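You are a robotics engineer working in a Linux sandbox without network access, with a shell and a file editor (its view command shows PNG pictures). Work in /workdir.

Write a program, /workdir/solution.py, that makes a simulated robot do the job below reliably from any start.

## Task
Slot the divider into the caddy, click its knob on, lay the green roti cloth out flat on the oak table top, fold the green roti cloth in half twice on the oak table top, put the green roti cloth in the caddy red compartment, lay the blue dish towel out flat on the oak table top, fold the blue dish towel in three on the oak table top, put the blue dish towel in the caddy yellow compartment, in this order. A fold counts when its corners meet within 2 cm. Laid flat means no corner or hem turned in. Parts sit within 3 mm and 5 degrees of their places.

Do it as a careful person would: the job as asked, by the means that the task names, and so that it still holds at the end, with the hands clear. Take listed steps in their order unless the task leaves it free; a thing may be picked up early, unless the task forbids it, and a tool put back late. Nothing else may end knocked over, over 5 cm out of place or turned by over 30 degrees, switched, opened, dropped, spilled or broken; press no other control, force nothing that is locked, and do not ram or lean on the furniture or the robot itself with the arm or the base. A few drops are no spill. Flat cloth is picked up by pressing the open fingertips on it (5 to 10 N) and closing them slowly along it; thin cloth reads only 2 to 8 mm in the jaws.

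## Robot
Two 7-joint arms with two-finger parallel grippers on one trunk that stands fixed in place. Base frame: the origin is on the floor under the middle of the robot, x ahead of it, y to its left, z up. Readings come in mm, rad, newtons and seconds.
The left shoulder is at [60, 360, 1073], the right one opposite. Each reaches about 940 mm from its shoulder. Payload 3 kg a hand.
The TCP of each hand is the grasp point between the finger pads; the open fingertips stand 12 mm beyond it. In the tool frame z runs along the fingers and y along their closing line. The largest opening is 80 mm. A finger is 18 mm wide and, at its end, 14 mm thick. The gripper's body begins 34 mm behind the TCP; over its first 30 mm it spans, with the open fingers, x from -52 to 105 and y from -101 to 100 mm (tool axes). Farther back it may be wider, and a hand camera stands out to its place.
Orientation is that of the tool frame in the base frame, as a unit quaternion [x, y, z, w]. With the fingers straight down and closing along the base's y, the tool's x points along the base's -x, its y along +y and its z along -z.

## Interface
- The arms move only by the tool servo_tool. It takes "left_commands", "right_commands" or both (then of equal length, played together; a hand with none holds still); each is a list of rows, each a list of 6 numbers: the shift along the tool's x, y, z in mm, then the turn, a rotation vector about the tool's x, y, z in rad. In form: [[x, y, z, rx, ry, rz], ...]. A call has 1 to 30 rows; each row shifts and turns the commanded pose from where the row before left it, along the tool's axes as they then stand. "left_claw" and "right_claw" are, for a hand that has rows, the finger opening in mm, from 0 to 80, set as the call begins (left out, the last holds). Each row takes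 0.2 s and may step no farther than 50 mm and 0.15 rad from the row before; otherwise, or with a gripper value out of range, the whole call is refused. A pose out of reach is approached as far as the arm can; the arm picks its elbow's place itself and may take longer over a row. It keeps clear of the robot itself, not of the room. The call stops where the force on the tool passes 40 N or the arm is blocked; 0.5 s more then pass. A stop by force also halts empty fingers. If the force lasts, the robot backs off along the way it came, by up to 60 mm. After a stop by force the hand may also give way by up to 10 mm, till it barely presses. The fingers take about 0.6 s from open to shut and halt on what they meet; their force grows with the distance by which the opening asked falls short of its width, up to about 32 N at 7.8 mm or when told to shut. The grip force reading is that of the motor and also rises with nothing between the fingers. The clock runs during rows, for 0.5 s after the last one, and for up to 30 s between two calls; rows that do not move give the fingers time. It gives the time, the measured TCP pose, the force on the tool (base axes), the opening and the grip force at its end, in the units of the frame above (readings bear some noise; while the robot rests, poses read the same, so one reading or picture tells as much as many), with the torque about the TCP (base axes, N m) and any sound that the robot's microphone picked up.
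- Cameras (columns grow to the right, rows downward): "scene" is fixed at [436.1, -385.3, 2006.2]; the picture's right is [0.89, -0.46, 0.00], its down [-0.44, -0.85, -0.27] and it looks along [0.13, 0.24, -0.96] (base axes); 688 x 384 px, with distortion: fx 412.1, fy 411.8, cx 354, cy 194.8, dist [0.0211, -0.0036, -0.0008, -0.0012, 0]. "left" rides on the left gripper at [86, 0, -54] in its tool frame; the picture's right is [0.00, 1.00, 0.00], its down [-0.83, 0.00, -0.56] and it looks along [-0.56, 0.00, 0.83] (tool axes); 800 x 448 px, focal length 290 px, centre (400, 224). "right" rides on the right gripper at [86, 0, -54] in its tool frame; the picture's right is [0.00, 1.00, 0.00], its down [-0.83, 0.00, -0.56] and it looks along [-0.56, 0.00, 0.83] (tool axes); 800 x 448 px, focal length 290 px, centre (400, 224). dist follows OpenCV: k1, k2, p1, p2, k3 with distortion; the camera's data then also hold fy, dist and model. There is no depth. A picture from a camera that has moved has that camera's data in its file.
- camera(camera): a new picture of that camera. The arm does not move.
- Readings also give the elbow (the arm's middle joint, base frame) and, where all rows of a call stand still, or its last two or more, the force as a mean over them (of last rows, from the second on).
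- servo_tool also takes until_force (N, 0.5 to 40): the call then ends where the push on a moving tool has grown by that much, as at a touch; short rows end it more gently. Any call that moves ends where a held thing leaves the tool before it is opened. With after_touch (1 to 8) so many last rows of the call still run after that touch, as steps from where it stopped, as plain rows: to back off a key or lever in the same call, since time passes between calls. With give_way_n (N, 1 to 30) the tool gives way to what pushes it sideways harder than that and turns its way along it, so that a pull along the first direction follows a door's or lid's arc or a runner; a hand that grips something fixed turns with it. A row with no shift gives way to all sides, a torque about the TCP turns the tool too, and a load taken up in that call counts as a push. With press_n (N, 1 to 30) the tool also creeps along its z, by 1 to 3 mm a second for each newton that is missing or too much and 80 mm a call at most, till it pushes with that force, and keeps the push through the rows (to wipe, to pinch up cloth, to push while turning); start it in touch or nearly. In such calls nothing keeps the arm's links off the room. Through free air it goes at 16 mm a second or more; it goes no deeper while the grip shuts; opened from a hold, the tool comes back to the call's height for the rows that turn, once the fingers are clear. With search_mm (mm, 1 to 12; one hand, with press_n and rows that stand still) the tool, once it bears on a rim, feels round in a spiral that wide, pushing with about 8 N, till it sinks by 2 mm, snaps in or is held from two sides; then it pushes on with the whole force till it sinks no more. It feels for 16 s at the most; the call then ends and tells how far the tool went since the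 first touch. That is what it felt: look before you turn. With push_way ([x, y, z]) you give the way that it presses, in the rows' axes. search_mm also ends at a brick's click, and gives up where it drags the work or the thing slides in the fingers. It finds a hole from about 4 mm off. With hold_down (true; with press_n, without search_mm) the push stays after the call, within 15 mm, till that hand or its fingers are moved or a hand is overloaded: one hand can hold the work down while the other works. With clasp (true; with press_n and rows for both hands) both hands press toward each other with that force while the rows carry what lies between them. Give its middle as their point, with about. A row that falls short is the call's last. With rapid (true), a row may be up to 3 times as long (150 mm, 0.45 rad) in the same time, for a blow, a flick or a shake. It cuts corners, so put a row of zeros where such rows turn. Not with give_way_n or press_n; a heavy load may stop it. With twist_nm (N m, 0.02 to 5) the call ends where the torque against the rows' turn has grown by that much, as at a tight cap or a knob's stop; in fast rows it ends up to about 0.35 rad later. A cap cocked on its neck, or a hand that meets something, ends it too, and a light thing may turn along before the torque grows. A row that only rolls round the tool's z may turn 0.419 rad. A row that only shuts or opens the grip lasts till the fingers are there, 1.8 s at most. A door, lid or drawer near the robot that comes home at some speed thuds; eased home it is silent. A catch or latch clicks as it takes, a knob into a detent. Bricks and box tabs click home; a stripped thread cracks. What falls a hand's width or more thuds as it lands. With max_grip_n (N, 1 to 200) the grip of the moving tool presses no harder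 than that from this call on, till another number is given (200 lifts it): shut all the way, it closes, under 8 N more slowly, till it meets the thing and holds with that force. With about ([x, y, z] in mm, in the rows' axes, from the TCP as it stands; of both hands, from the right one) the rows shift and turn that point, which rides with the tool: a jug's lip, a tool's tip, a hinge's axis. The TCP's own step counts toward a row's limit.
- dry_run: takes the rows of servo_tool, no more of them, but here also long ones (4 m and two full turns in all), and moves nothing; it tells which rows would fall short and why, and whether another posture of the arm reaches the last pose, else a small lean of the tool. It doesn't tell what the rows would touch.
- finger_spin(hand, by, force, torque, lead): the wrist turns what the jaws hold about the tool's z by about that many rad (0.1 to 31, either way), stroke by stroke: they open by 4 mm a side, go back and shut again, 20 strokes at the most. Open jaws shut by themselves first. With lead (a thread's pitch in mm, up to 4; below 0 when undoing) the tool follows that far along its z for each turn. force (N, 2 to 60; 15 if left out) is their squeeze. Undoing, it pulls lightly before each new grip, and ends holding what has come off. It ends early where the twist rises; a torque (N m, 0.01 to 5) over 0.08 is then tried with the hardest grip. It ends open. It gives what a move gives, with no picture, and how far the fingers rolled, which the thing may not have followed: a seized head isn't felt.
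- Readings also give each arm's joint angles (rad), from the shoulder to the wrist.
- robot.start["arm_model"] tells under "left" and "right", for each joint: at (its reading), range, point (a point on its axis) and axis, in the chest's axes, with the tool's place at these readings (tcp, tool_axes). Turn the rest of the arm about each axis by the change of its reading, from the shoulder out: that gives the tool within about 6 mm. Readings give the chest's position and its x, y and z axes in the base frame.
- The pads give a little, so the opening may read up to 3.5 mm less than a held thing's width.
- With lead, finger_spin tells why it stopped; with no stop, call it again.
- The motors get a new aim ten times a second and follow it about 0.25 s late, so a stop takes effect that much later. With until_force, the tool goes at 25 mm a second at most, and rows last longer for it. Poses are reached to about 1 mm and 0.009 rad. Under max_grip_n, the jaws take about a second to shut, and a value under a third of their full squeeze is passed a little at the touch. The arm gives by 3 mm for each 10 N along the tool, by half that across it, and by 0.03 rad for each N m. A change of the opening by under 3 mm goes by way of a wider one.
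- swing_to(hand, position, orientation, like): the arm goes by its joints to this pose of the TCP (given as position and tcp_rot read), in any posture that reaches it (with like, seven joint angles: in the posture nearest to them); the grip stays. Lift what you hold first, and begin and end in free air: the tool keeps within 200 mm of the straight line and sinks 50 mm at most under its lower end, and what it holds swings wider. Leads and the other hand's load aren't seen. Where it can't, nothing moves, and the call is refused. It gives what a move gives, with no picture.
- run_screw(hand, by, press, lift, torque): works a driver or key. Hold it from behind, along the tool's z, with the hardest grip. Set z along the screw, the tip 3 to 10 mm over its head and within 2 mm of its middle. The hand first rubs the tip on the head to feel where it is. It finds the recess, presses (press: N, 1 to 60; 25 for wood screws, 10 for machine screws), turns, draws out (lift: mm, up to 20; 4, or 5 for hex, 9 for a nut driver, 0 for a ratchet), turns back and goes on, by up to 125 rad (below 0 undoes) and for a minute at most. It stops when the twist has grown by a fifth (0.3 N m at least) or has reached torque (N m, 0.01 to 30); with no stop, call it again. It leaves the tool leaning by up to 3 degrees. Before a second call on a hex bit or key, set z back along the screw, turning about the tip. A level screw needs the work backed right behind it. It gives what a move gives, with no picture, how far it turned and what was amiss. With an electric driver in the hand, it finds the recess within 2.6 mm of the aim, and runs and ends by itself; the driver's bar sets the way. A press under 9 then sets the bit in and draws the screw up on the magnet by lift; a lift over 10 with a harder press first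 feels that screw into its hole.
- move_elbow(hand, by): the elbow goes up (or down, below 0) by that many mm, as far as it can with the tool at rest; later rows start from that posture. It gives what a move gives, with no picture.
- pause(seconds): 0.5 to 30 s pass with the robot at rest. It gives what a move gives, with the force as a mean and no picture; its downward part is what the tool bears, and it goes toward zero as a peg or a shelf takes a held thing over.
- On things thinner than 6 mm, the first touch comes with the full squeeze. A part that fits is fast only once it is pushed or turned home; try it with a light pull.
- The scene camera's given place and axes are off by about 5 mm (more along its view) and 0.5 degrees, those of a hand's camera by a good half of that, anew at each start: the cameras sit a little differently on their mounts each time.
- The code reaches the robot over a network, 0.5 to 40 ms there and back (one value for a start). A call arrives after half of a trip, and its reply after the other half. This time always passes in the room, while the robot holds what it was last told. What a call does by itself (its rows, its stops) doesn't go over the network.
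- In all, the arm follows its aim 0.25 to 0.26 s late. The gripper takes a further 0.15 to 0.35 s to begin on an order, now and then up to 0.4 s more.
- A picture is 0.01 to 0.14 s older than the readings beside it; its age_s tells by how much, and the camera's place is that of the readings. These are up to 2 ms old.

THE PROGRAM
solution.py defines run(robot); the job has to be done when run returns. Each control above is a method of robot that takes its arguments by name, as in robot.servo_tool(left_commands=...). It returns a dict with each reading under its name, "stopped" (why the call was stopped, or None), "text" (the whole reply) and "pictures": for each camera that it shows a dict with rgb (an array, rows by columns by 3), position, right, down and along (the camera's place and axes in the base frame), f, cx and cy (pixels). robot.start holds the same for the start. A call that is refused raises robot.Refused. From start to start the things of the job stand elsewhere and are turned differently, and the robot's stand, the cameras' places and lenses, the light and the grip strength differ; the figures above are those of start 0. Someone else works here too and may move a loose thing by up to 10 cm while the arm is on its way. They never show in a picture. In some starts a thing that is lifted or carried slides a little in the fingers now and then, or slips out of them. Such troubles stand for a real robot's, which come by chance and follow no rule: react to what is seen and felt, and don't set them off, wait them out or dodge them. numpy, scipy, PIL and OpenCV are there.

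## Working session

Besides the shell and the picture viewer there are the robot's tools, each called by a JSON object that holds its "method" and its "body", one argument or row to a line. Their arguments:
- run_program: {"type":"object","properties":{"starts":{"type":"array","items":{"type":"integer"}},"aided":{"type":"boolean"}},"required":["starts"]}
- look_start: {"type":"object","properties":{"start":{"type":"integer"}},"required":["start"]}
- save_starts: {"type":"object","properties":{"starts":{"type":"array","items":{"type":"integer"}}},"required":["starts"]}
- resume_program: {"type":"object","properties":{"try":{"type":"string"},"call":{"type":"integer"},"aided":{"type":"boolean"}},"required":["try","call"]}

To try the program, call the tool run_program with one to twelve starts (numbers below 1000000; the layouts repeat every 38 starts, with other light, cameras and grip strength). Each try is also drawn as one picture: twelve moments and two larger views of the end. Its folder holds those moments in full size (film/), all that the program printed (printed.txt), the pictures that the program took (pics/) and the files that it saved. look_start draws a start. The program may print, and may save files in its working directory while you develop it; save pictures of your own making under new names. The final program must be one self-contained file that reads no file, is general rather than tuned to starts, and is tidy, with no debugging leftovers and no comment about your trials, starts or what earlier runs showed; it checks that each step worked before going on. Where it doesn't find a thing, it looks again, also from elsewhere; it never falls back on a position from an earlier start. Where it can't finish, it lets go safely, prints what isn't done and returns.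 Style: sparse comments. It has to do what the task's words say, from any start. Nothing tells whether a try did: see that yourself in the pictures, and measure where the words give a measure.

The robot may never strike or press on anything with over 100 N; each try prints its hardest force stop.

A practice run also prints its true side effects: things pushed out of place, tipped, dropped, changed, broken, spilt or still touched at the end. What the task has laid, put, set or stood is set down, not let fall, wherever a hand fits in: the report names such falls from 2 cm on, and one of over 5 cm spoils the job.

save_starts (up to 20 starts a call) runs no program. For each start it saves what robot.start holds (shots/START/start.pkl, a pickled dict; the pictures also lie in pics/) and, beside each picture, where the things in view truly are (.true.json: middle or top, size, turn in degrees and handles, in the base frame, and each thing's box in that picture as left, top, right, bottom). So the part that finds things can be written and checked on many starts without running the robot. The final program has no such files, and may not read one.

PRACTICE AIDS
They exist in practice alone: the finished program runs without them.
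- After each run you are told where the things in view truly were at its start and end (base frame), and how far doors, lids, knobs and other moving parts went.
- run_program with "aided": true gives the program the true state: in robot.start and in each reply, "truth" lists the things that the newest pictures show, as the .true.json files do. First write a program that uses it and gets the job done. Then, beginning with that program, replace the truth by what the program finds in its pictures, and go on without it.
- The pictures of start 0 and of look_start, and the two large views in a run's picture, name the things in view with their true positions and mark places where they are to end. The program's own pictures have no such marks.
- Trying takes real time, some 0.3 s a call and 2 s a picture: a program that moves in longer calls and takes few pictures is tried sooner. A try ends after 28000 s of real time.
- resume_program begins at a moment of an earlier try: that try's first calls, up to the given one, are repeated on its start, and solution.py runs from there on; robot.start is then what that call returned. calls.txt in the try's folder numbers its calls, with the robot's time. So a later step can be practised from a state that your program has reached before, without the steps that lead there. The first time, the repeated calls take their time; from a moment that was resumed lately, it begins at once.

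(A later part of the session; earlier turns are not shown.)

View /workdir/view/a.png

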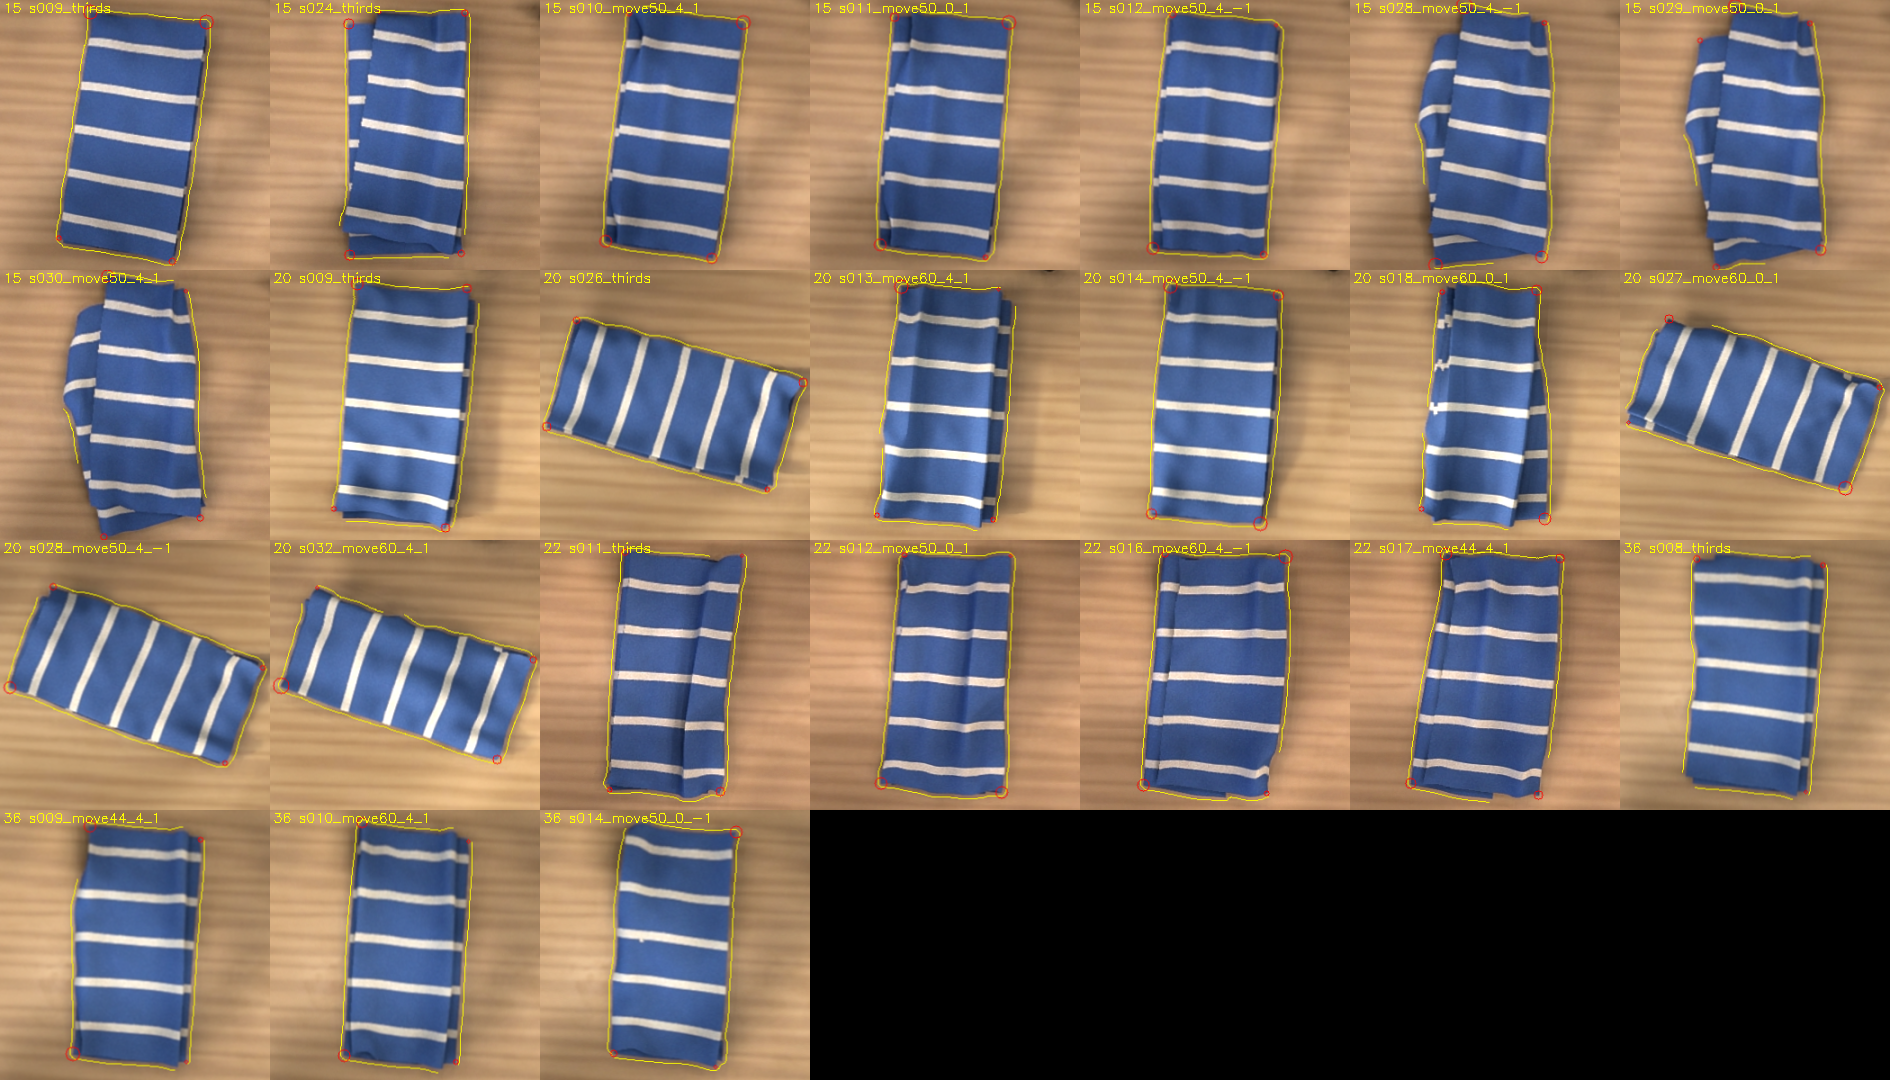

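View /workdir/view/b.png

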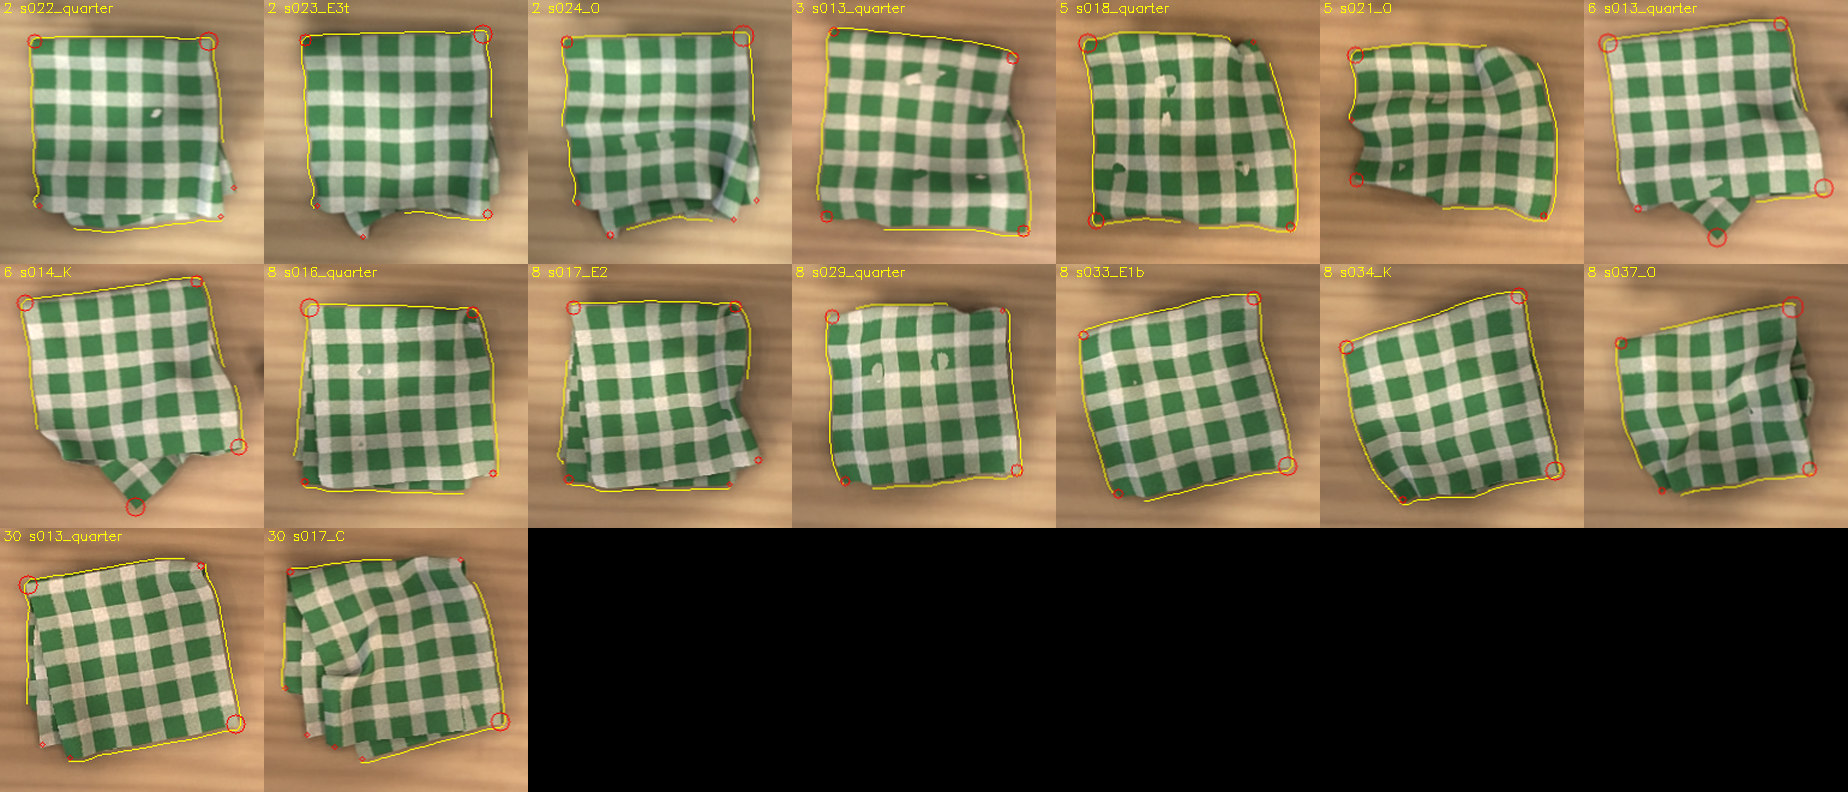

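```bash
cd /workdir; ls dev; wc -l dev/*.py
```

```text
build.sh
crop.py
mock.py
mos.py
old_p3_v1.py
p0_core.py
p1_sheet.py
p3_cloth.py
seq.py
summ.py
t_col.py
t_quad.py
x1.py
x10.py
x11.py
x2.py
x3.py
x4.py
x5.py
x6.py
x7.py
x8.py
x9.py
x_base.py
x_dbg.py
x_id.py
x_ops.py
x_sheet.py
    11 dev/crop.py
    49 dev/mock.py
    17 dev/mos.py
   272 dev/old_p3_v1.py
   245 dev/p0_core.py
   105 dev/p1_sheet.py
   313 dev/p3_cloth.py
    12 dev/seq.py
    16 dev/summ.py
    23 dev/t_col.py
     9 dev/t_quad.py
    18 dev/x1.py
    38 dev/x10.py
   139 dev/x11.py
    49 dev/x2.py
    70 dev/x3.py
   222 dev/x4.py
   130 dev/x5.py
    44 dev/x6.py
    94 dev/x7.py
   174 dev/x8.py
   228 dev/x9.py
    89 dev/x_base.py
    31 dev/x_dbg.py
     8 dev/x_id.py
    52 dev/x_ops.py
   125 dev/x_sheet.py
  2583 total
```

```bash
cd /workdir; cat dev/p0_core.py
```

```text
import math

import cv2
import numpy as np
from scipy import ndimage, optimize
from scipy.spatial.transform import Rotation as Rot

HANDS = ('left', 'right')
OTHER = {'left': 'right', 'right': 'left'}
SIDE = {'left': 1, 'right': -1}
UP = np.array([0.0, 0.0, 1.0])
DOWN = np.diag([-1.0, 1.0, -1.0])
CAMERA_AT = np.array([86.0, 0.0, -54.0])
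TIP = 12.0
STRETCH = 708.0


class Trouble(Exception):
    pass


def vec(*a):
    return np.array(a, float)


def at(p, z):
    return vec(p[0], p[1], z)


def norm(v):
    return float(np.linalg.norm(v))


def unit(v):
    return np.asarray(v, float) / (norm(v) + 1e-12)


def heading(v):
    return math.atan2(v[1], v[0])


def way(a):
    return vec(math.cos(a), math.sin(a))


def perp(v):
    return vec(-v[1], v[0])


def wrap(a, period=2 * math.pi):
    return (a + period / 2) % period - period / 2


def turn(axis, angle):
    return Rot.from_rotvec(unit(axis) * angle).as_matrix()


def tool(yaw=0.0, lean=0.0, toward=None):
    """Fingers down, camera looking toward yaw; the fingers then lean to that heading or to `toward`."""
    t = yaw if toward is None else toward
    return turn(vec(math.sin(t), -math.cos(t), 0), lean) @ turn(UP, yaw) @ DOWN


def yaw_of(R):
    M = R @ DOWN
    return math.atan2(M[1, 0] - M[0, 1], M[0, 0] + M[1, 1])


def disc(r):
    return cv2.getStructuringElement(cv2.MORPH_ELLIPSE, (2 * int(r) + 1,) * 2)


def morph(mask, op, r):
    return cv2.morphologyEx(mask.astype(np.uint8), op, disc(r)) > 0


def blur(img, sigma):
    return cv2.GaussianBlur(img.astype(np.float32), (0, 0), sigma)


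class View:
    """A hand camera's picture, with the camera's pose corrected by its mount error."""

    def __init__(self, pic, tcp, width, mount):
        self.rgb = pic['rgb']
        self.f, self.centre = pic['f'], vec(pic['cx'], pic['cy']) - 0.5
        self.told = np.array(pic['position'], float), np.array([pic['right'], pic['down'], pic['along']], float).T
        self.tcp, self.width = tcp, width
        self.remount(mount)

    def remount(self, mount):
        p, A = self.told
        self.origin, self.axes = p + A @ mount[:3], A @ Rot.from_rotvec(mount[3:6]).as_matrix()

    def project(self, P):
        c = (np.asarray(P, float) - self.origin) @ self.axes
        return np.where(c[..., 2:] > 5, self.centre + self.f * c[..., :2] / np.maximum(c[..., 2:], 5), -1e4)

    def ray(self, uv):
        q = (np.asarray(uv, float) - self.centre) / self.f
        return np.concatenate([q, np.ones_like(q[..., :1])], -1) @ self.axes.T

    def hit(self, uv, z):
        d = self.ray(uv)
        return self.origin + d * (z - self.origin[2]) / np.minimum(d[..., 2:], -1e-3)

    def clear(self, uv):
        """Pixels inside the picture that the fingers do not cover."""
        h, w = self.rgb.shape[:2]
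        u, v = uv[..., 0], uv[..., 1]
        side = np.abs(u - self.centre[0])
        free = (v < 290) | (side < 1.35 * self.width - 18) | (side > 1.5 * self.width + 62 + 0.9 * (v - 290))
        return free & (u > 1) & (u < w - 2) & (v > 1) & (v < h - 2)

    def plan(self, lo, hi, z, cell=1.0):
        """The picture laid on the level z: columns run along x from lo, rows along y."""
        X, Y = np.meshgrid(np.arange(lo[0], hi[0], cell), np.arange(lo[1], hi[1], cell))
        uv = self.project(np.dstack([X, Y, np.full_like(X, z)])).astype(np.float32)
        return cv2.remap(self.rgb, uv, None, cv2.INTER_LINEAR), self.clear(uv)


class Arms:
    def __init__(self, robot):
        self.robot = robot
        self.read = robot.start
        self.aim = {h: self.pose(h) for h in HANDS}
        self.mount = {h: np.zeros(6) for h in HANDS}
        chest = np.array(robot.start['chest position'], float)
        self.shoulder = {h: chest + robot.start['arm_model'][h]['point'][0] for h in HANDS}

    def pose(self, h):
        return np.array(self.read[h + '_position'], float), Rot.from_quat(self.read[h + '_tcp_rot']).as_matrix()

    def width(self, h):
        return self.read[h + '_width']

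    def force(self, h):
        return np.array(self.read.get(h + '_mean force', self.read[h + '_ft_force']), float)

    def wrist(self, h, p, R):
        back = p - 207 * R[:, 2]
        out = back - self.shoulder[h]
        return back - 88 * unit(out - R[:, 2] * (out @ R[:, 2]))

    def spare(self, h, p, R):
        """How much reach is left at this pose."""
        d = norm(self.wrist(h, p, R) - self.shoulder[h])
        return min(STRETCH - d, d - 235)

    def roll(self, h, p, R):
        """The last joint's turn away from the middle of its range."""
        return wrap(yaw_of(R) - heading(p - self.shoulder[h]) + SIDE[h] * 0.785)

    def radius(self, h, p):
        return norm(p[:2] - self.shoulder[h][:2])

    def line(self, h, a, b, step=48.0, rows=1):
        (p, R), (q, S) = a, b
        swing = wrap(heading(q - self.shoulder[h]) - heading(p - self.shoulder[h]))
        spin = self.roll(h, q, S) - self.roll(h, p, R) + swing
        leans = [Rot.from_matrix(M @ (turn(UP, yaw_of(M)) @ DOWN).T).as_rotvec() for M in (R, S)]
        n = max(rows, math.ceil(max(norm(q - p) / step, math.hypot(spin, norm(leans[1] - leans[0])) / 0.135)))
        return [(p + (q - p) * t, Rot.from_rotvec(leans[0] * (1 - t) + leans[1] * t).as_matrix()
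                 @ turn(UP, yaw_of(R) + spin * t) @ DOWN) for t in np.arange(1, n + 1) / n]

    def route(self, stops, step=48.0):
        """Row-by-row poses through stops, each a dict of hand: pose; the hands keep pace."""
        now = {h: self.aim[h] for stop in stops for h in stop}
        paths = {h: [] for h in now}
        for stop in stops:
            goal = {**now, **stop}
            n = max(len(self.line(h, now[h], goal[h], step)) for h in now)
            for h in now:
                paths[h] += self.line(h, now[h], goal[h], step, n)
            now = goal
        return paths

    def rows(self, h, path):
        out = []
        for (p, R), (q, S) in zip([self.aim[h]] + path, path):
            out.append([float(v) for v in np.r_[R.T @ (q - p), Rot.from_matrix(R.T @ S).as_rotvec()]])
        return out

    def play(self, paths, claw=None, **options):
        """Run the paths; True if they were run to their end."""
        for k in range(0, len(next(iter(paths.values()))), 30):
            args = dict(options)
            for h, path in paths.items():
                args[h + '_commands'] = self.rows(h, path[k:k + 30])
                opening = claw.get(h) if isinstance(claw, dict) else claw
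                if opening is not None and k == 0:
                    args[h + '_claw'] = float(opening)
            self.read = self.robot.servo_tool(**args)
            done = not self.read['stopped'] and 'out of reach' not in self.read['text']
            for h, path in paths.items():
                exact = done and 'press_n' not in options
                p, R = path[k:k + 30][-1]
                q, S = self.pose(h)
                self.aim[h] = (p if exact else q), (R if exact or Rot.from_matrix(R.T @ S).magnitude() < 0.025 else S)
            if not done:
                say(self, 'ended')  #dbg
                return False
        return True

    def move(self, *stops, step=48.0, **options):
        if not self.play(self.route(stops, step), **options):
            raise Trouble(self.read['stopped'] or 'a pose was out of reach')

    def feel(self, stop, newtons, step=10.0):
        """Move toward stop until something pushes back; True if it did."""
        return not self.play(self.route([stop], step), until_force=newtons) and bool(self.read['stopped'])

    def can(self, *stops):
        paths = self.route(stops, 120.0)
        every = -(-len(next(iter(paths.values()))) // 30)
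        args = {h + '_commands': self.rows(h, path[::-every][::-1]) for h, path in paths.items()}
        text = self.robot.dry_run(**args)['text']
        if 'fall short' in text: log('dry', text[:300])  #dbg
        return 'fall short' not in text

    def shifted(self, hands, by):
        return {h: (self.aim[h][0] + by, self.aim[h][1]) for h in hands}

    def hold(self, hands, rows=1, **options):
        return self.play({h: [self.aim[h]] * rows for h in hands}, **options)

    def stretched(self, h, p, R, most=0.35):
        """The pose, leaning outward as far as the reach calls for."""
        axis = np.cross(p - self.shoulder[h], UP)
        for lean in np.arange(0, most + 0.01, 0.025):
            S = turn(axis, lean) @ R
            if self.spare(h, p, S) > 6:
                break
        return p, S

    def untwist(self, h, p, R):
        """Swing to a pose in the plain elbow-up posture."""
        like = [-SIDE[h] * heading(p - self.shoulder[h]), 0.1, 0.0, 2.1, 0.0, 0.95, SIDE[h] * self.roll(h, p, R) - 0.785]
        self.read = self.robot.swing_to(hand=h, position=p.tolist(), orientation=Rot.from_matrix(R).as_quat().tolist(), like=like)
        self.aim[h] = self.pose(h)
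        say(self, 'untwist')  #dbg

    def look(self, h):
        pic = self.robot.camera(camera=h)['pictures'][h]
        return View(pic, self.pose(h), self.width(h), self.mount[h])
```

```bash
cd /workdir; cat dev/p1_sheet.py
```

```text
class Corner:
    """A tip of a cloth's outline; `square` tells how much it looks like a corner of the weave."""

    def __init__(self, sheet, k):
        n = len(sheet.rim)
        sides = [(k + d * np.arange(8, 30)) % n for d in (-1, 1)]
        self.k, self.point = k, sheet.rim[k]
        self.ways = [d * unit(sheet.along[s].mean(0)) for d, s in zip((-1, 1), sides)]
        angle = math.acos(np.clip(-self.ways[0] @ self.ways[1], -1, 1))
        skew = np.mean([sheet.skew[s].mean() for s in sides])
        blunt = max(0.0, angle - sheet.bend[k])
        self.square = math.exp(-((angle - math.pi / 2) / 0.45) ** 2 - (skew / 0.28) ** 2 - (blunt / 0.4) ** 2)
        self.inward = unit(sheet.rim[(k + 20) % n] + sheet.rim[k - 20] - 2 * self.point)


class Sheet:
    """The outline of a cloth on the table, counterclockwise in steps of 1 mm, with its hems and corners."""

    def __init__(self, view, colour, lo, hi, z):
        self.lo, self.colour = np.array(lo, float), colour
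        self.img, seen = view.plan(lo, hi, z + 1)
        L = np.log(self.img.astype(np.float32) + 4)
        warm, red = blur(L[..., 0] - L[..., 2], 0.8), blur(L[..., 0] - L[..., 1], 0.8)
        oak = seen & (warm > 0.3) & (warm < 0.85) & (red > 0.1) & (red < 0.42)
        warm -= np.median(warm[oak])
        red -= np.median(red[oak])
        dyes = {'green': (red < -0.42) & (warm - red > -0.12), 'blue': (warm < -0.85) & (warm - red < -0.35)}
        dyes = {k: morph(m & seen, cv2.MORPH_OPEN, 1) for k, m in dyes.items()}
        gap = {k: ndimage.distance_transform_edt(~m) if m.any() else np.full(m.shape, 999.0) for k, m in dyes.items()}
        mine, self.other = gap.pop(colour), gap.popitem()[1]
        mask = seen & (warm < -0.2) & (mine < 24) & (mine <= self.other)
        mask = ndimage.binary_fill_holes(morph(morph(mask, cv2.MORPH_CLOSE, 2), cv2.MORPH_OPEN, 2))
        labels, n = ndimage.label(mask)
        self.mask = labels == 1 + np.argmax(np.bincount(labels.ravel())[1:]) if n else mask
        self.area = int(self.mask.sum())
        if self.area < 1500:
            self.area = 0
            return
        self.whole = not (morph(self.mask, cv2.MORPH_DILATE, 3) & ~seen).any()
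        self.middle = self.lo + ndimage.center_of_mass(self.mask)[::-1]
        self.ink = blur(red if colour == 'green' else warm, 1.0)
        self.trace()
        peak = np.abs(self.bend) >= ndimage.maximum_filter1d(np.abs(self.bend), 25, mode='wrap')
        self.kinks = np.flatnonzero(peak & (np.abs(self.bend) > 0.62))
        self.corners = [Corner(self, k) for k in self.kinks if self.bend[k] > 0.85]
        self.hems = self.find_hems()

    def sample(self, img, points):
        return ndimage.map_coordinates(img, np.moveaxis((points - self.lo)[..., ::-1], -1, 0), order=1)

    def trace(self):
        c = max(cv2.findContours(self.mask.astype(np.uint8), cv2.RETR_EXTERNAL, cv2.CHAIN_APPROX_NONE)[0], key=len)[::-1, 0]
        c = ndimage.gaussian_filter1d(c.astype(float), 1.5, axis=0, mode='wrap')
        c = np.vstack([c, c[:1]])
        s = np.r_[0, np.cumsum(np.linalg.norm(np.diff(c, axis=0), axis=1))]
        c = self.rim = self.lo + np.stack([np.interp(np.arange(0, s[-1]), s, c[:, k]) for k in (0, 1)], 1)
        back, ahead = c - np.roll(c, 14, 0), np.roll(c, -14, 0) - c
        self.bend = wrap(np.arctan2(ahead[:, 1], ahead[:, 0]) - np.arctan2(back[:, 1], back[:, 0]))
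        t = np.roll(c, -6, 0) - np.roll(c, 6, 0)
        self.along = t / (np.linalg.norm(t, axis=1, keepdims=True) + 1e-9)
        self.inward = np.stack([-self.along[:, 1], self.along[:, 0]], 1)
        g = cv2.Sobel(self.ink, cv2.CV_32F, 1, 0) + 1j * cv2.Sobel(self.ink, cv2.CV_32F, 0, 1)
        weave = np.abs(g) ** 2 * morph(self.mask, cv2.MORPH_ERODE, 5) * np.exp(4j * np.angle(g))
        re, im = (self.sample(blur(a, 8 if self.colour == 'green' else 12), c + 8 * self.inward) for a in (weave.real, weave.imag))
        self.skew = np.abs(wrap(np.arctan2(im, re) / 4 - np.arctan2(t[:, 1], t[:, 0]), math.pi / 2))
        stripes = g ** 2 * morph(self.mask, cv2.MORPH_ERODE, 5)
        re, im = (self.sample(blur(a, 14), c + 14 * self.inward) for a in (stripes.real, stripes.imag))
        self.lengthwise = np.cos(np.arctan2(im, re) - 2 * np.arctan2(t[:, 1], t[:, 0])) < 0

    def find_hems(self):
        """Stretches of the outline that run with the weave, as first index and length."""
        n = len(self.rim)
        good = ndimage.median_filter(self.skew, 25, mode='wrap') < 0.24
        for c in self.corners:
            for d in (-1, 1):
                if good[(c.k + 14 * d) % n]:
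                    good[(c.k + d * np.arange(15)) % n] = True
        good[self.kinks] = False
        first = int(np.argmin(good))
        labels, _ = ndimage.label(np.roll(good, -first))
        return [((s.start + first - 1) % n, s.stop - s.start + 1) for s, in ndimage.find_objects(labels) if s.stop - s.start > 50]

    def square_at(self, k):
        return max([c.square for c in self.corners if abs(wrap(c.k - k, len(self.rim))) < 8], default=0.0)

    def box(self):
        """The four corners of the least rectangle round the outline, counterclockwise from the near right one."""
        b = cv2.boxPoints(cv2.minAreaRect((self.rim - self.lo).astype(np.float32))) + self.lo
        return np.array(sorted(b, key=lambda p: heading(p - b.mean(0))))

    def quad(self):
        """Corners where the outline's four sides would meet, and by how much each side falls in at most."""
        b = self.box()
        marks = [int(np.argmin(np.linalg.norm(self.rim - p, axis=1))) for p in b]
        sides = [self.rim[(i + np.arange((j - i) % len(self.rim) + 1)) % len(self.rim)] for i, j in zip(marks, np.roll(marks, -1))]
        if min(map(len, sides)) < 30:
            return b, np.full(4, 99.0)
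        lines = [cv2.fitLine(np.float32(side[8:-8]), cv2.DIST_L1, 0, 0.01, 0.01).ravel() for side in sides]
        normals = [perp(l[:2]) * np.sign(perp(l[:2]) @ (self.middle - l[2:])) for l in lines]
        if min(abs(perp(normals[k - 1]) @ normals[k]) for k in range(4)) < 0.5:
            return b, np.full(4, 99.0)
        q = np.array([np.linalg.solve([normals[k - 1], normals[k]], [normals[k - 1] @ lines[k - 1][2:], normals[k] @ lines[k][2:]]) for k in range(4)])
        return q, np.array([((side - l[2:]) @ n).max() for side, l, n in zip(sides, lines, normals)])
```

```bash
cd /workdir; cat dev/p3_cloth.py
```

```text
SIZE = {'green': (290.0, 290.0), 'blue': (253.0, 382.0)}
PARK = {'left': (vec(500, 440, 980), tool(-0.9)), 'right': (vec(480, -420, 960), tool(0.9))}
INNER, OUTER = 385.0, 785.0


def splay_for(angle, span):
    """How far two hands lean apart so that one arm clears the other."""
    return 0.17 * np.clip((abs(math.cos(angle)) - 0.35) / 0.3, 0, 1) * (span < 310)


class Frame:
    """A place on the table for a cloth: u runs away from the robot, v to the left."""

    def __init__(self, centre, angle):
        self.centre, self.u = np.array(centre, float), way(angle)
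        self.v = perp(self.u)

    def point(self, along, across):
        return self.centre + along * self.u + across * self.v


class Linen:
    def __init__(self, arms, table, z):
        self.arms, self.table, self.z = arms, np.array(table, float), z
        self.edge = self.table[0] - 340
        self.border = self.table[1] - 10
        self.trail = vec(0, 0)
        self.last = {}

    def over(self, xy, height):
        return at(xy, self.z + TIP + height)

    def rise(self):
        a = self.arms
        return {h: (at(p, max(self.z + 125, p[2])), R) for h, (p, R) in a.aim.items()}

    def recover(self):
        """Set down whatever is held, and bring both arms back to their plain posture."""
        a = self.arms
        held = [h for h in HANDS if 0.6 < a.width(h) < 15]
        if held:
            drop = min(a.aim[h][0][2] for h in held) - self.z - 90
            a.play(a.route([a.shifted(held, -UP * max(drop, 0))], 30))
        a.hold(HANDS, 2, claw=80)
        a.play(a.route([self.rise()]))
        for h in HANDS:
            a.untwist(h, *PARK[h])

    def survey(self, colour, height=430):
        a = self.arms
        xy = self.last[colour]
        for higher in (0, 40, 80):
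            R = tool(0, -0.35)
            p = at(xy - vec(15, 0), self.z + height + higher) - R @ CAMERA_AT
            while a.spare('left', p, R) < 10:
                p[:2] += 10 * unit(vec(560, 300) - p[:2])
            a.move(self.rise(), {'left': (p, R), 'right': PARK['right']}, claw=80)
            view = a.look('left')
            s = Sheet(view, colour, self.table + vec(-338, -135), self.table + vec(338, 545), self.z)
            s.dump = (view.__dict__, colour, self.table)  #dbg
            if s.area and s.whole:
                break
            xy = s.middle if s.area else self.table + vec(-100, 250)
        if not s.area:
            raise Trouble('the %s cloth is not in sight' % colour)
        self.last[colour] = s.middle
        return s

    def press(self, grips, opening, newtons=7):
        a = self.arms
        over = lambda height: {h: (self.over(p, height), R) for h, (p, R) in grips.items()}
        a.move(over(110), over(40), over(15), over(5), claw=opening)
        for _ in range(3):
            a.hold(grips, 4, press_n=newtons)
            if all(a.force(h)[2] > 0.55 * newtons for h in grips):
                break
        say(a, 'press')  #dbg

    def pinch(self, grips, opening, least=0.6):
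        a = self.arms
        self.press(grips, opening)
        for _ in range(2):
            if a.hold(grips, 5, claw=0, press_n=7):
                break
        say(a, 'pinch')  #dbg
        log('widths', opening, [a.width(h) for h in grips])  #dbg
        if all(least < a.width(h) < 26 for h in grips):
            return True
        print('EMPTY', [a.width(h) for h in grips], end=' ')  #dbg
        a.hold(grips, 3, claw=opening, press_n=3)
        return False

    def clears_caddy(self, p, R):
        body = [self.over(p, 0) + R @ vec(x, y, -34) for x in (-52, 105) for y in (-100, 100)]
        return all(q[2] > self.z + 56 or q[1] > self.table[1] - 128 or q[0] > self.table[0] + 60 for q in body)

    def usable(self, h, p, R):
        a = self.arms
        q = self.over(p, 0)
        return a.spare(h, q, R) > 2 and a.radius(h, q) > 340 and abs(a.roll(h, q, R)) < 2.75 and p[0] > self.edge + 8 and self.clears_caddy(p, R)

    def grip(self, h, p, yaw, splay=0.0):
        """A pose for a pinch at p, leaning about the closing line if reach or the caddy call for it."""
        for lean in (splay, 0, -0.15, 0.15, -0.3, -0.45):
            if self.usable(h, p, tool(yaw, lean)):
                return p, tool(yaw, lean)

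    def pair(self, points, ways):
        """Share two grips out between the hands; each camera looks along its way."""
        for hands in (HANDS, HANDS[::-1]):
            splay = splay_for(heading(points[1] - points[0]), norm(points[1] - points[0]))
            grips = {h: self.grip(h, p, heading(d), splay) for h, p, d in zip(hands, points, ways)}
            if all(grips.values()):
                gap = grips['left'][0] - grips['right'][0]
                if gap[1] > -40 and norm(gap) > 122 + 60 * abs(unit(gap)[0]) ** 2:
                    return grips

    def options(self, s, fresh):
        n, (short, long) = len(s.rim), SIZE[s.colour]
        edge = lambda k: s.rim[k % n] + 14 * s.inward[k % n]
        sides = lambda k, m: (long, short) if s.lengthwise[(k + np.arange(m)) % n].mean() > 0.5 else (short, long)
        for k0, m in s.hems:
            i, j = (k0 + 17) % n, (k0 + m - 17) % n
            grips = self.pair([edge(i), edge(j)], [s.along[(i + 5) % n], -s.along[j - 5]])
            if grips:
                body, (full, hang) = perp(unit(s.rim[j] - s.rim[i])), sides(k0, m)
                share = min(m / full, 1.0)
                score = 230 + 370 * share + 150 * share * (s.square_at(k0) + s.square_at(k0 + m)) - 50 * body @ self.trail
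                yield score, grips, body, hang, 'hem'
        for c in s.corners:
            for d in s.corners:
                u, gap = unit(d.point - c.point), norm(d.point - c.point)
                if c.square * d.square > 0.07 and c.ways[1] @ u > 0.8 and d.ways[0] @ u < -0.8:
                    full, hang = sides(c.k, (d.k - c.k) % n)
                    grips = -60 < gap - full < 15 and self.pair([edge(c.k + 17), edge(d.k - 17)], [c.ways[1], d.ways[0]])
                    if grips:
                        yield 330 + 500 * math.sqrt(c.square * d.square) - 50 * perp(u) @ self.trail, grips, perp(u), hang, 'pair'
        if fresh:
            return
        for k0, m in s.hems:
            for end, d in ((k0, 1), (k0 + m, -1)):
                k = (end + d * min(m - 14, 110)) % n
                for c in s.corners:
                    p, q = edge(k), c.point + 22 * c.inward
                    reach = norm(c.point - s.rim[end % n])
                    grips = norm(q - p) > 200 and self.pair([p, q], [s.along[k] * np.sign(s.along[k] @ (q - p)), c.inward])
                    if grips:
                        body = perp(unit(q - p)) * np.sign(perp(q - p) @ s.inward[k])
                        yield 170 * s.square_at(end) + 100 * c.square + min(m, 124) + 0.5 * reach, grips, body, 0.45 * (short + long), 'skew'

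    def place(self, length, width):
        """Where a cloth of this size lies best within reach of both hands."""
        def room(f):
            gaps = [f.point(-length / 2, -width / 2)[0] - self.edge - 5]
            for h in HANDS:
                for end in (-1, 1):
                    r = self.arms.radius(h, f.point(end * (length / 2 - 10), SIDE[h] * (width / 2 - 18)))
                    gaps += [r - INNER, OUTER - r]
            return min(gaps + [25]) - 20 * abs(heading(f.u) + 0.1) - abs(f.centre[0] - 590) / 50
        return max((Frame((x, self.border + (width * math.cos(t) + length * math.sin(t)) / 2), -t)
                    for x in range(500, 720, 10) for t in np.arange(0, 0.6, 0.05)), key=room)

    def duo(self, centre, angle, span, height, tilt=0.0):
        """Both hands on a line, the left one toward angle, their fingers tilted about it."""
        turned = lambda h: turn(at(way(angle), 0), tilt) @ tool(angle + math.pi * (h == 'left'), splay_for(angle, span))
        return {h: self.arms.stretched(h, self.over(centre + SIDE[h] * span / 2 * way(angle), height), turned(h), 0.3) for h in HANDS}

    def abreast(self, f, along, span, height, tilt=0.0):
        return self.duo(f.point(along, 0), heading(f.v), span, height, tilt)

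    def within(self, f, along, span, height):
        a = self.arms
        while any(a.spare(h, p, R) < 5 or a.radius(h, p) < INNER - 25 - height / 5 for h, (p, R) in self.abreast(f, along, span, height).items()) and abs(along) > 5:
            along -= 5 * np.sign(along)
        return along

    def spread(self, grips, body, length):
        """Lift by two grips, pull taut and lay down dragging, the same side up."""
        a = self.arms
        gap = grips['left'][0] - grips['right'][0]
        span, hang = norm(gap) - 10, length - 30
        ahead = -1 if perp(gap) @ body < 0 else 1
        f = self.place(length, max(span + 50, 257))
        top = hang + 45
        middle = self.within(f, -ahead * 60, span + 150, top)
        a.move(a.shifted(HANDS, UP * 100), self.abreast(f, middle, span, top), step=40)
        a.feel(self.abreast(f, middle, span + 150, top), 2.5)
        was, span = span, norm(a.pose('left')[0] - a.pose('right')[0]) - 5
        print('%+d' % ahead, round(was), round(span), end=' ')  #dbg
        f = self.place(length, max(span + 40, 257))
        end = self.within(f, ahead * (length / 2 - 32), span, 0)
        start = self.within(f, end - ahead * (hang + 100), span, top)
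        log('frame', f.centre, heading(f.u) * 57.3, start, end)  #dbg
        a.move(self.abreast(f, start, span, top))
        a.move(*[self.abreast(f, start + ahead * d, span, top) for d in (110, 0, 110, 0, 0, 0, 0, 0)], step=140, rapid=True)
        slope = min(abs(end - start), hang + 50) - 15
        a.move(self.abreast(f, start, span, hang + 10), self.abreast(f, start + ahead * slope, span, 38, -0.2 * ahead), self.abreast(f, end, span, 25, -0.5 * ahead), step=36)
        say(a, 'laid')  #dbg
        a.hold(HANDS, 2, claw=56)
        self.trail = -ahead * f.u
        return f.centre

    def trawl(self, s, start, end):
        """Lift by one corner and lay down dragging, that corner first."""
        a = self.arms
        ahead = heading(end - start)
        tips = s.corners + [Corner(s, k) for k in range(0, len(s.rim), 30) if s.bend[k] > 0.2]
        for c in sorted(tips, key=lambda c: -c.square - norm(c.point - s.middle) / 150 - (c in s.corners)):
            yaw = heading(-c.inward)
            spots = ((c.point, yaw), (start, ahead), (end, ahead))
            flips = sorted((0, math.pi), key=lambda flip: max(abs(a.roll('left', at(q, 0), tool(y + flip))) for q, y in spots))
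            grip = self.grip('left', c.point + 22 * c.inward, yaw + flips[0])
            if grip:
                break
        else:
            raise Trouble('the %s cloth is out of reach' % s.colour)
        draw(s, 'one', [grip[0]])  #dbg
        print('one', end=' ')  #dbg
        if not self.pinch({'left': grip}, 42):
            return False
        hang = math.hypot(*SIZE[s.colour]) - 40
        pose = lambda xy, height: {'left': a.stretched('left', self.over(xy, height), tool(ahead + flips[0]), 0.35 if height < 100 else 0.6)}
        a.move(pose((2 * grip[0] + s.middle) / 3, 200), pose(start, hang + 40), step=40)
        a.hold(['left'], 2)
        a.move(pose(start, hang), pose(end + 30 * unit(start - end), 22), pose(end, 10), step=40)
        say(a, 'laid')  #dbg
        a.hold(['left'], 2, claw=50)
        self.trail = vec(0, 0)
        self.last[s.colour] = (start + end) / 2
        return True

    def trawl_across(self, s):
        x = max(self.edge + 130, 470)
        return self.trawl(s, vec(x, self.table[1] - 70), vec(x, self.table[1] + (320 if s.colour == 'green' else 380)))

    def reaches(self, grips):
        return self.arms.can(*[{h: (self.over(p, height), R) for h, (p, R) in grips.items()} for height in (110, 0)])

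    def is_flat(self, s):
        q, dents = s.quad()
        sides = np.linalg.norm(q - np.roll(q, -1, 0), axis=1)
        print('|', s.area // 1000, end=' ')  #dbg
        if s.area > 0.8 * np.prod(SIZE[s.colour]): print(*np.int32(sides), 'd%d' % dents.max(), end=' ')  #dbg
        log('survey', s.colour, s.area, sides, dents, s.hems, [(int(c.k), round(c.square, 2)) for c in s.corners])  #dbg
        return dents.max() < 9 and (np.sort(sides) > np.repeat(SIZE[s.colour], 2) - 9).all()

    def flatten(self, colour, tries, fresh):
        last, kind = 0, None
        for k in range(tries + 1):
            try:
                s = self.survey(colour)
                if self.is_flat(s) or k == tries:
                    draw(s, 'end')  #dbg
                    return s
                stale, last = kind if s.area < min(1.06 * last, 0.75 * np.prod(SIZE[colour])) else None, s.area
                options = sorted(self.options(s, fresh and k == 0), key=lambda o: -o[0] + 200 * (o[4] == stale))
                options = [o for o in options if o[0] > 650 or k or not fresh]
                best = next((o for o in options[:5] if self.reaches(o[1])), None)
                if best is None:
                    self.trawl_across(s)
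                    continue
                _, grips, body, length, kind = best
                print(kind, end=' ')  #dbg
                draw(s, kind, [p for p, R in grips.values()])  #dbg
                if self.pinch(grips, 40):
                    self.last[colour] = self.spread(grips, body, length)
            except Trouble as e:
                print('TROUBLE', e, end=' ')  #dbg
                self.recover()
        return s

    def plan(self, ends, stops):
        """A pinch at two points and the way from there through stops(centre, angle), if the arms can make it."""
        for left, right in sorted((ends, ends[::-1]), key=lambda e: abs(wrap(heading(e[0] - e[1]) - 1.4))):
            centre, angle, span = (left + right) / 2, wrap(heading(left - right) - 1.5) + 1.5, norm(left - right)
            if not -0.45 < angle < 3.4:
                continue
            now = centre, angle, 0.0, 0.0
            poses = [self.duo(centre, angle, span, 0)]
            for stop in stops(centre, angle):
                n = int(abs(stop[1] - now[1]) / 0.13) + 1
                for t in np.arange(1, n + 1) / n:
                    c, ang, height, tilt = (x + (y - x) * t for x, y in zip(now, stop))
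                    poses.append(self.duo(c, ang, span, height, tilt))
                now = stop
            if self.arms.can(self.duo(centre, angle, span, 110), *poses):
                return {h: (p[:2], R) for h, (p, R) in poses[0].items()}, poses[1:]

    def drape(self, ends, stops, opening, least):
        a = self.arms
        plan = self.plan(ends, stops)
        if not plan:
            print('NOPLAN', end=' ')  #dbg
            return False
        grips, poses = plan
        if not any(self.pinch(grips, wider, least) for wider in (opening, opening + 8)):
            return False
        print([a.width(h) for h in grips], end=' ')  #dbg
        for h in HANDS: dump(a, h, 'P' + h[0])  #dbg
        a.move(*poses, step=26)
        dump(a, 'right', 'laid')  #dbg
        a.hold(HANDS, 3, claw=66)
        return True


def crease(q, side, share, inset):
    """Two points on the line that cuts this side of a quadrangle, and the opposite one, at that share."""
    q = np.roll(q, -side, 0)
    a, b = q[0] + share * (q[1] - q[0]), q[3] + share * (q[2] - q[3])
    inset = min(inset, (norm(b - a) - 116) / 2)
    return [a + inset * unit(b - a), b - inset * unit(b - a)]
```

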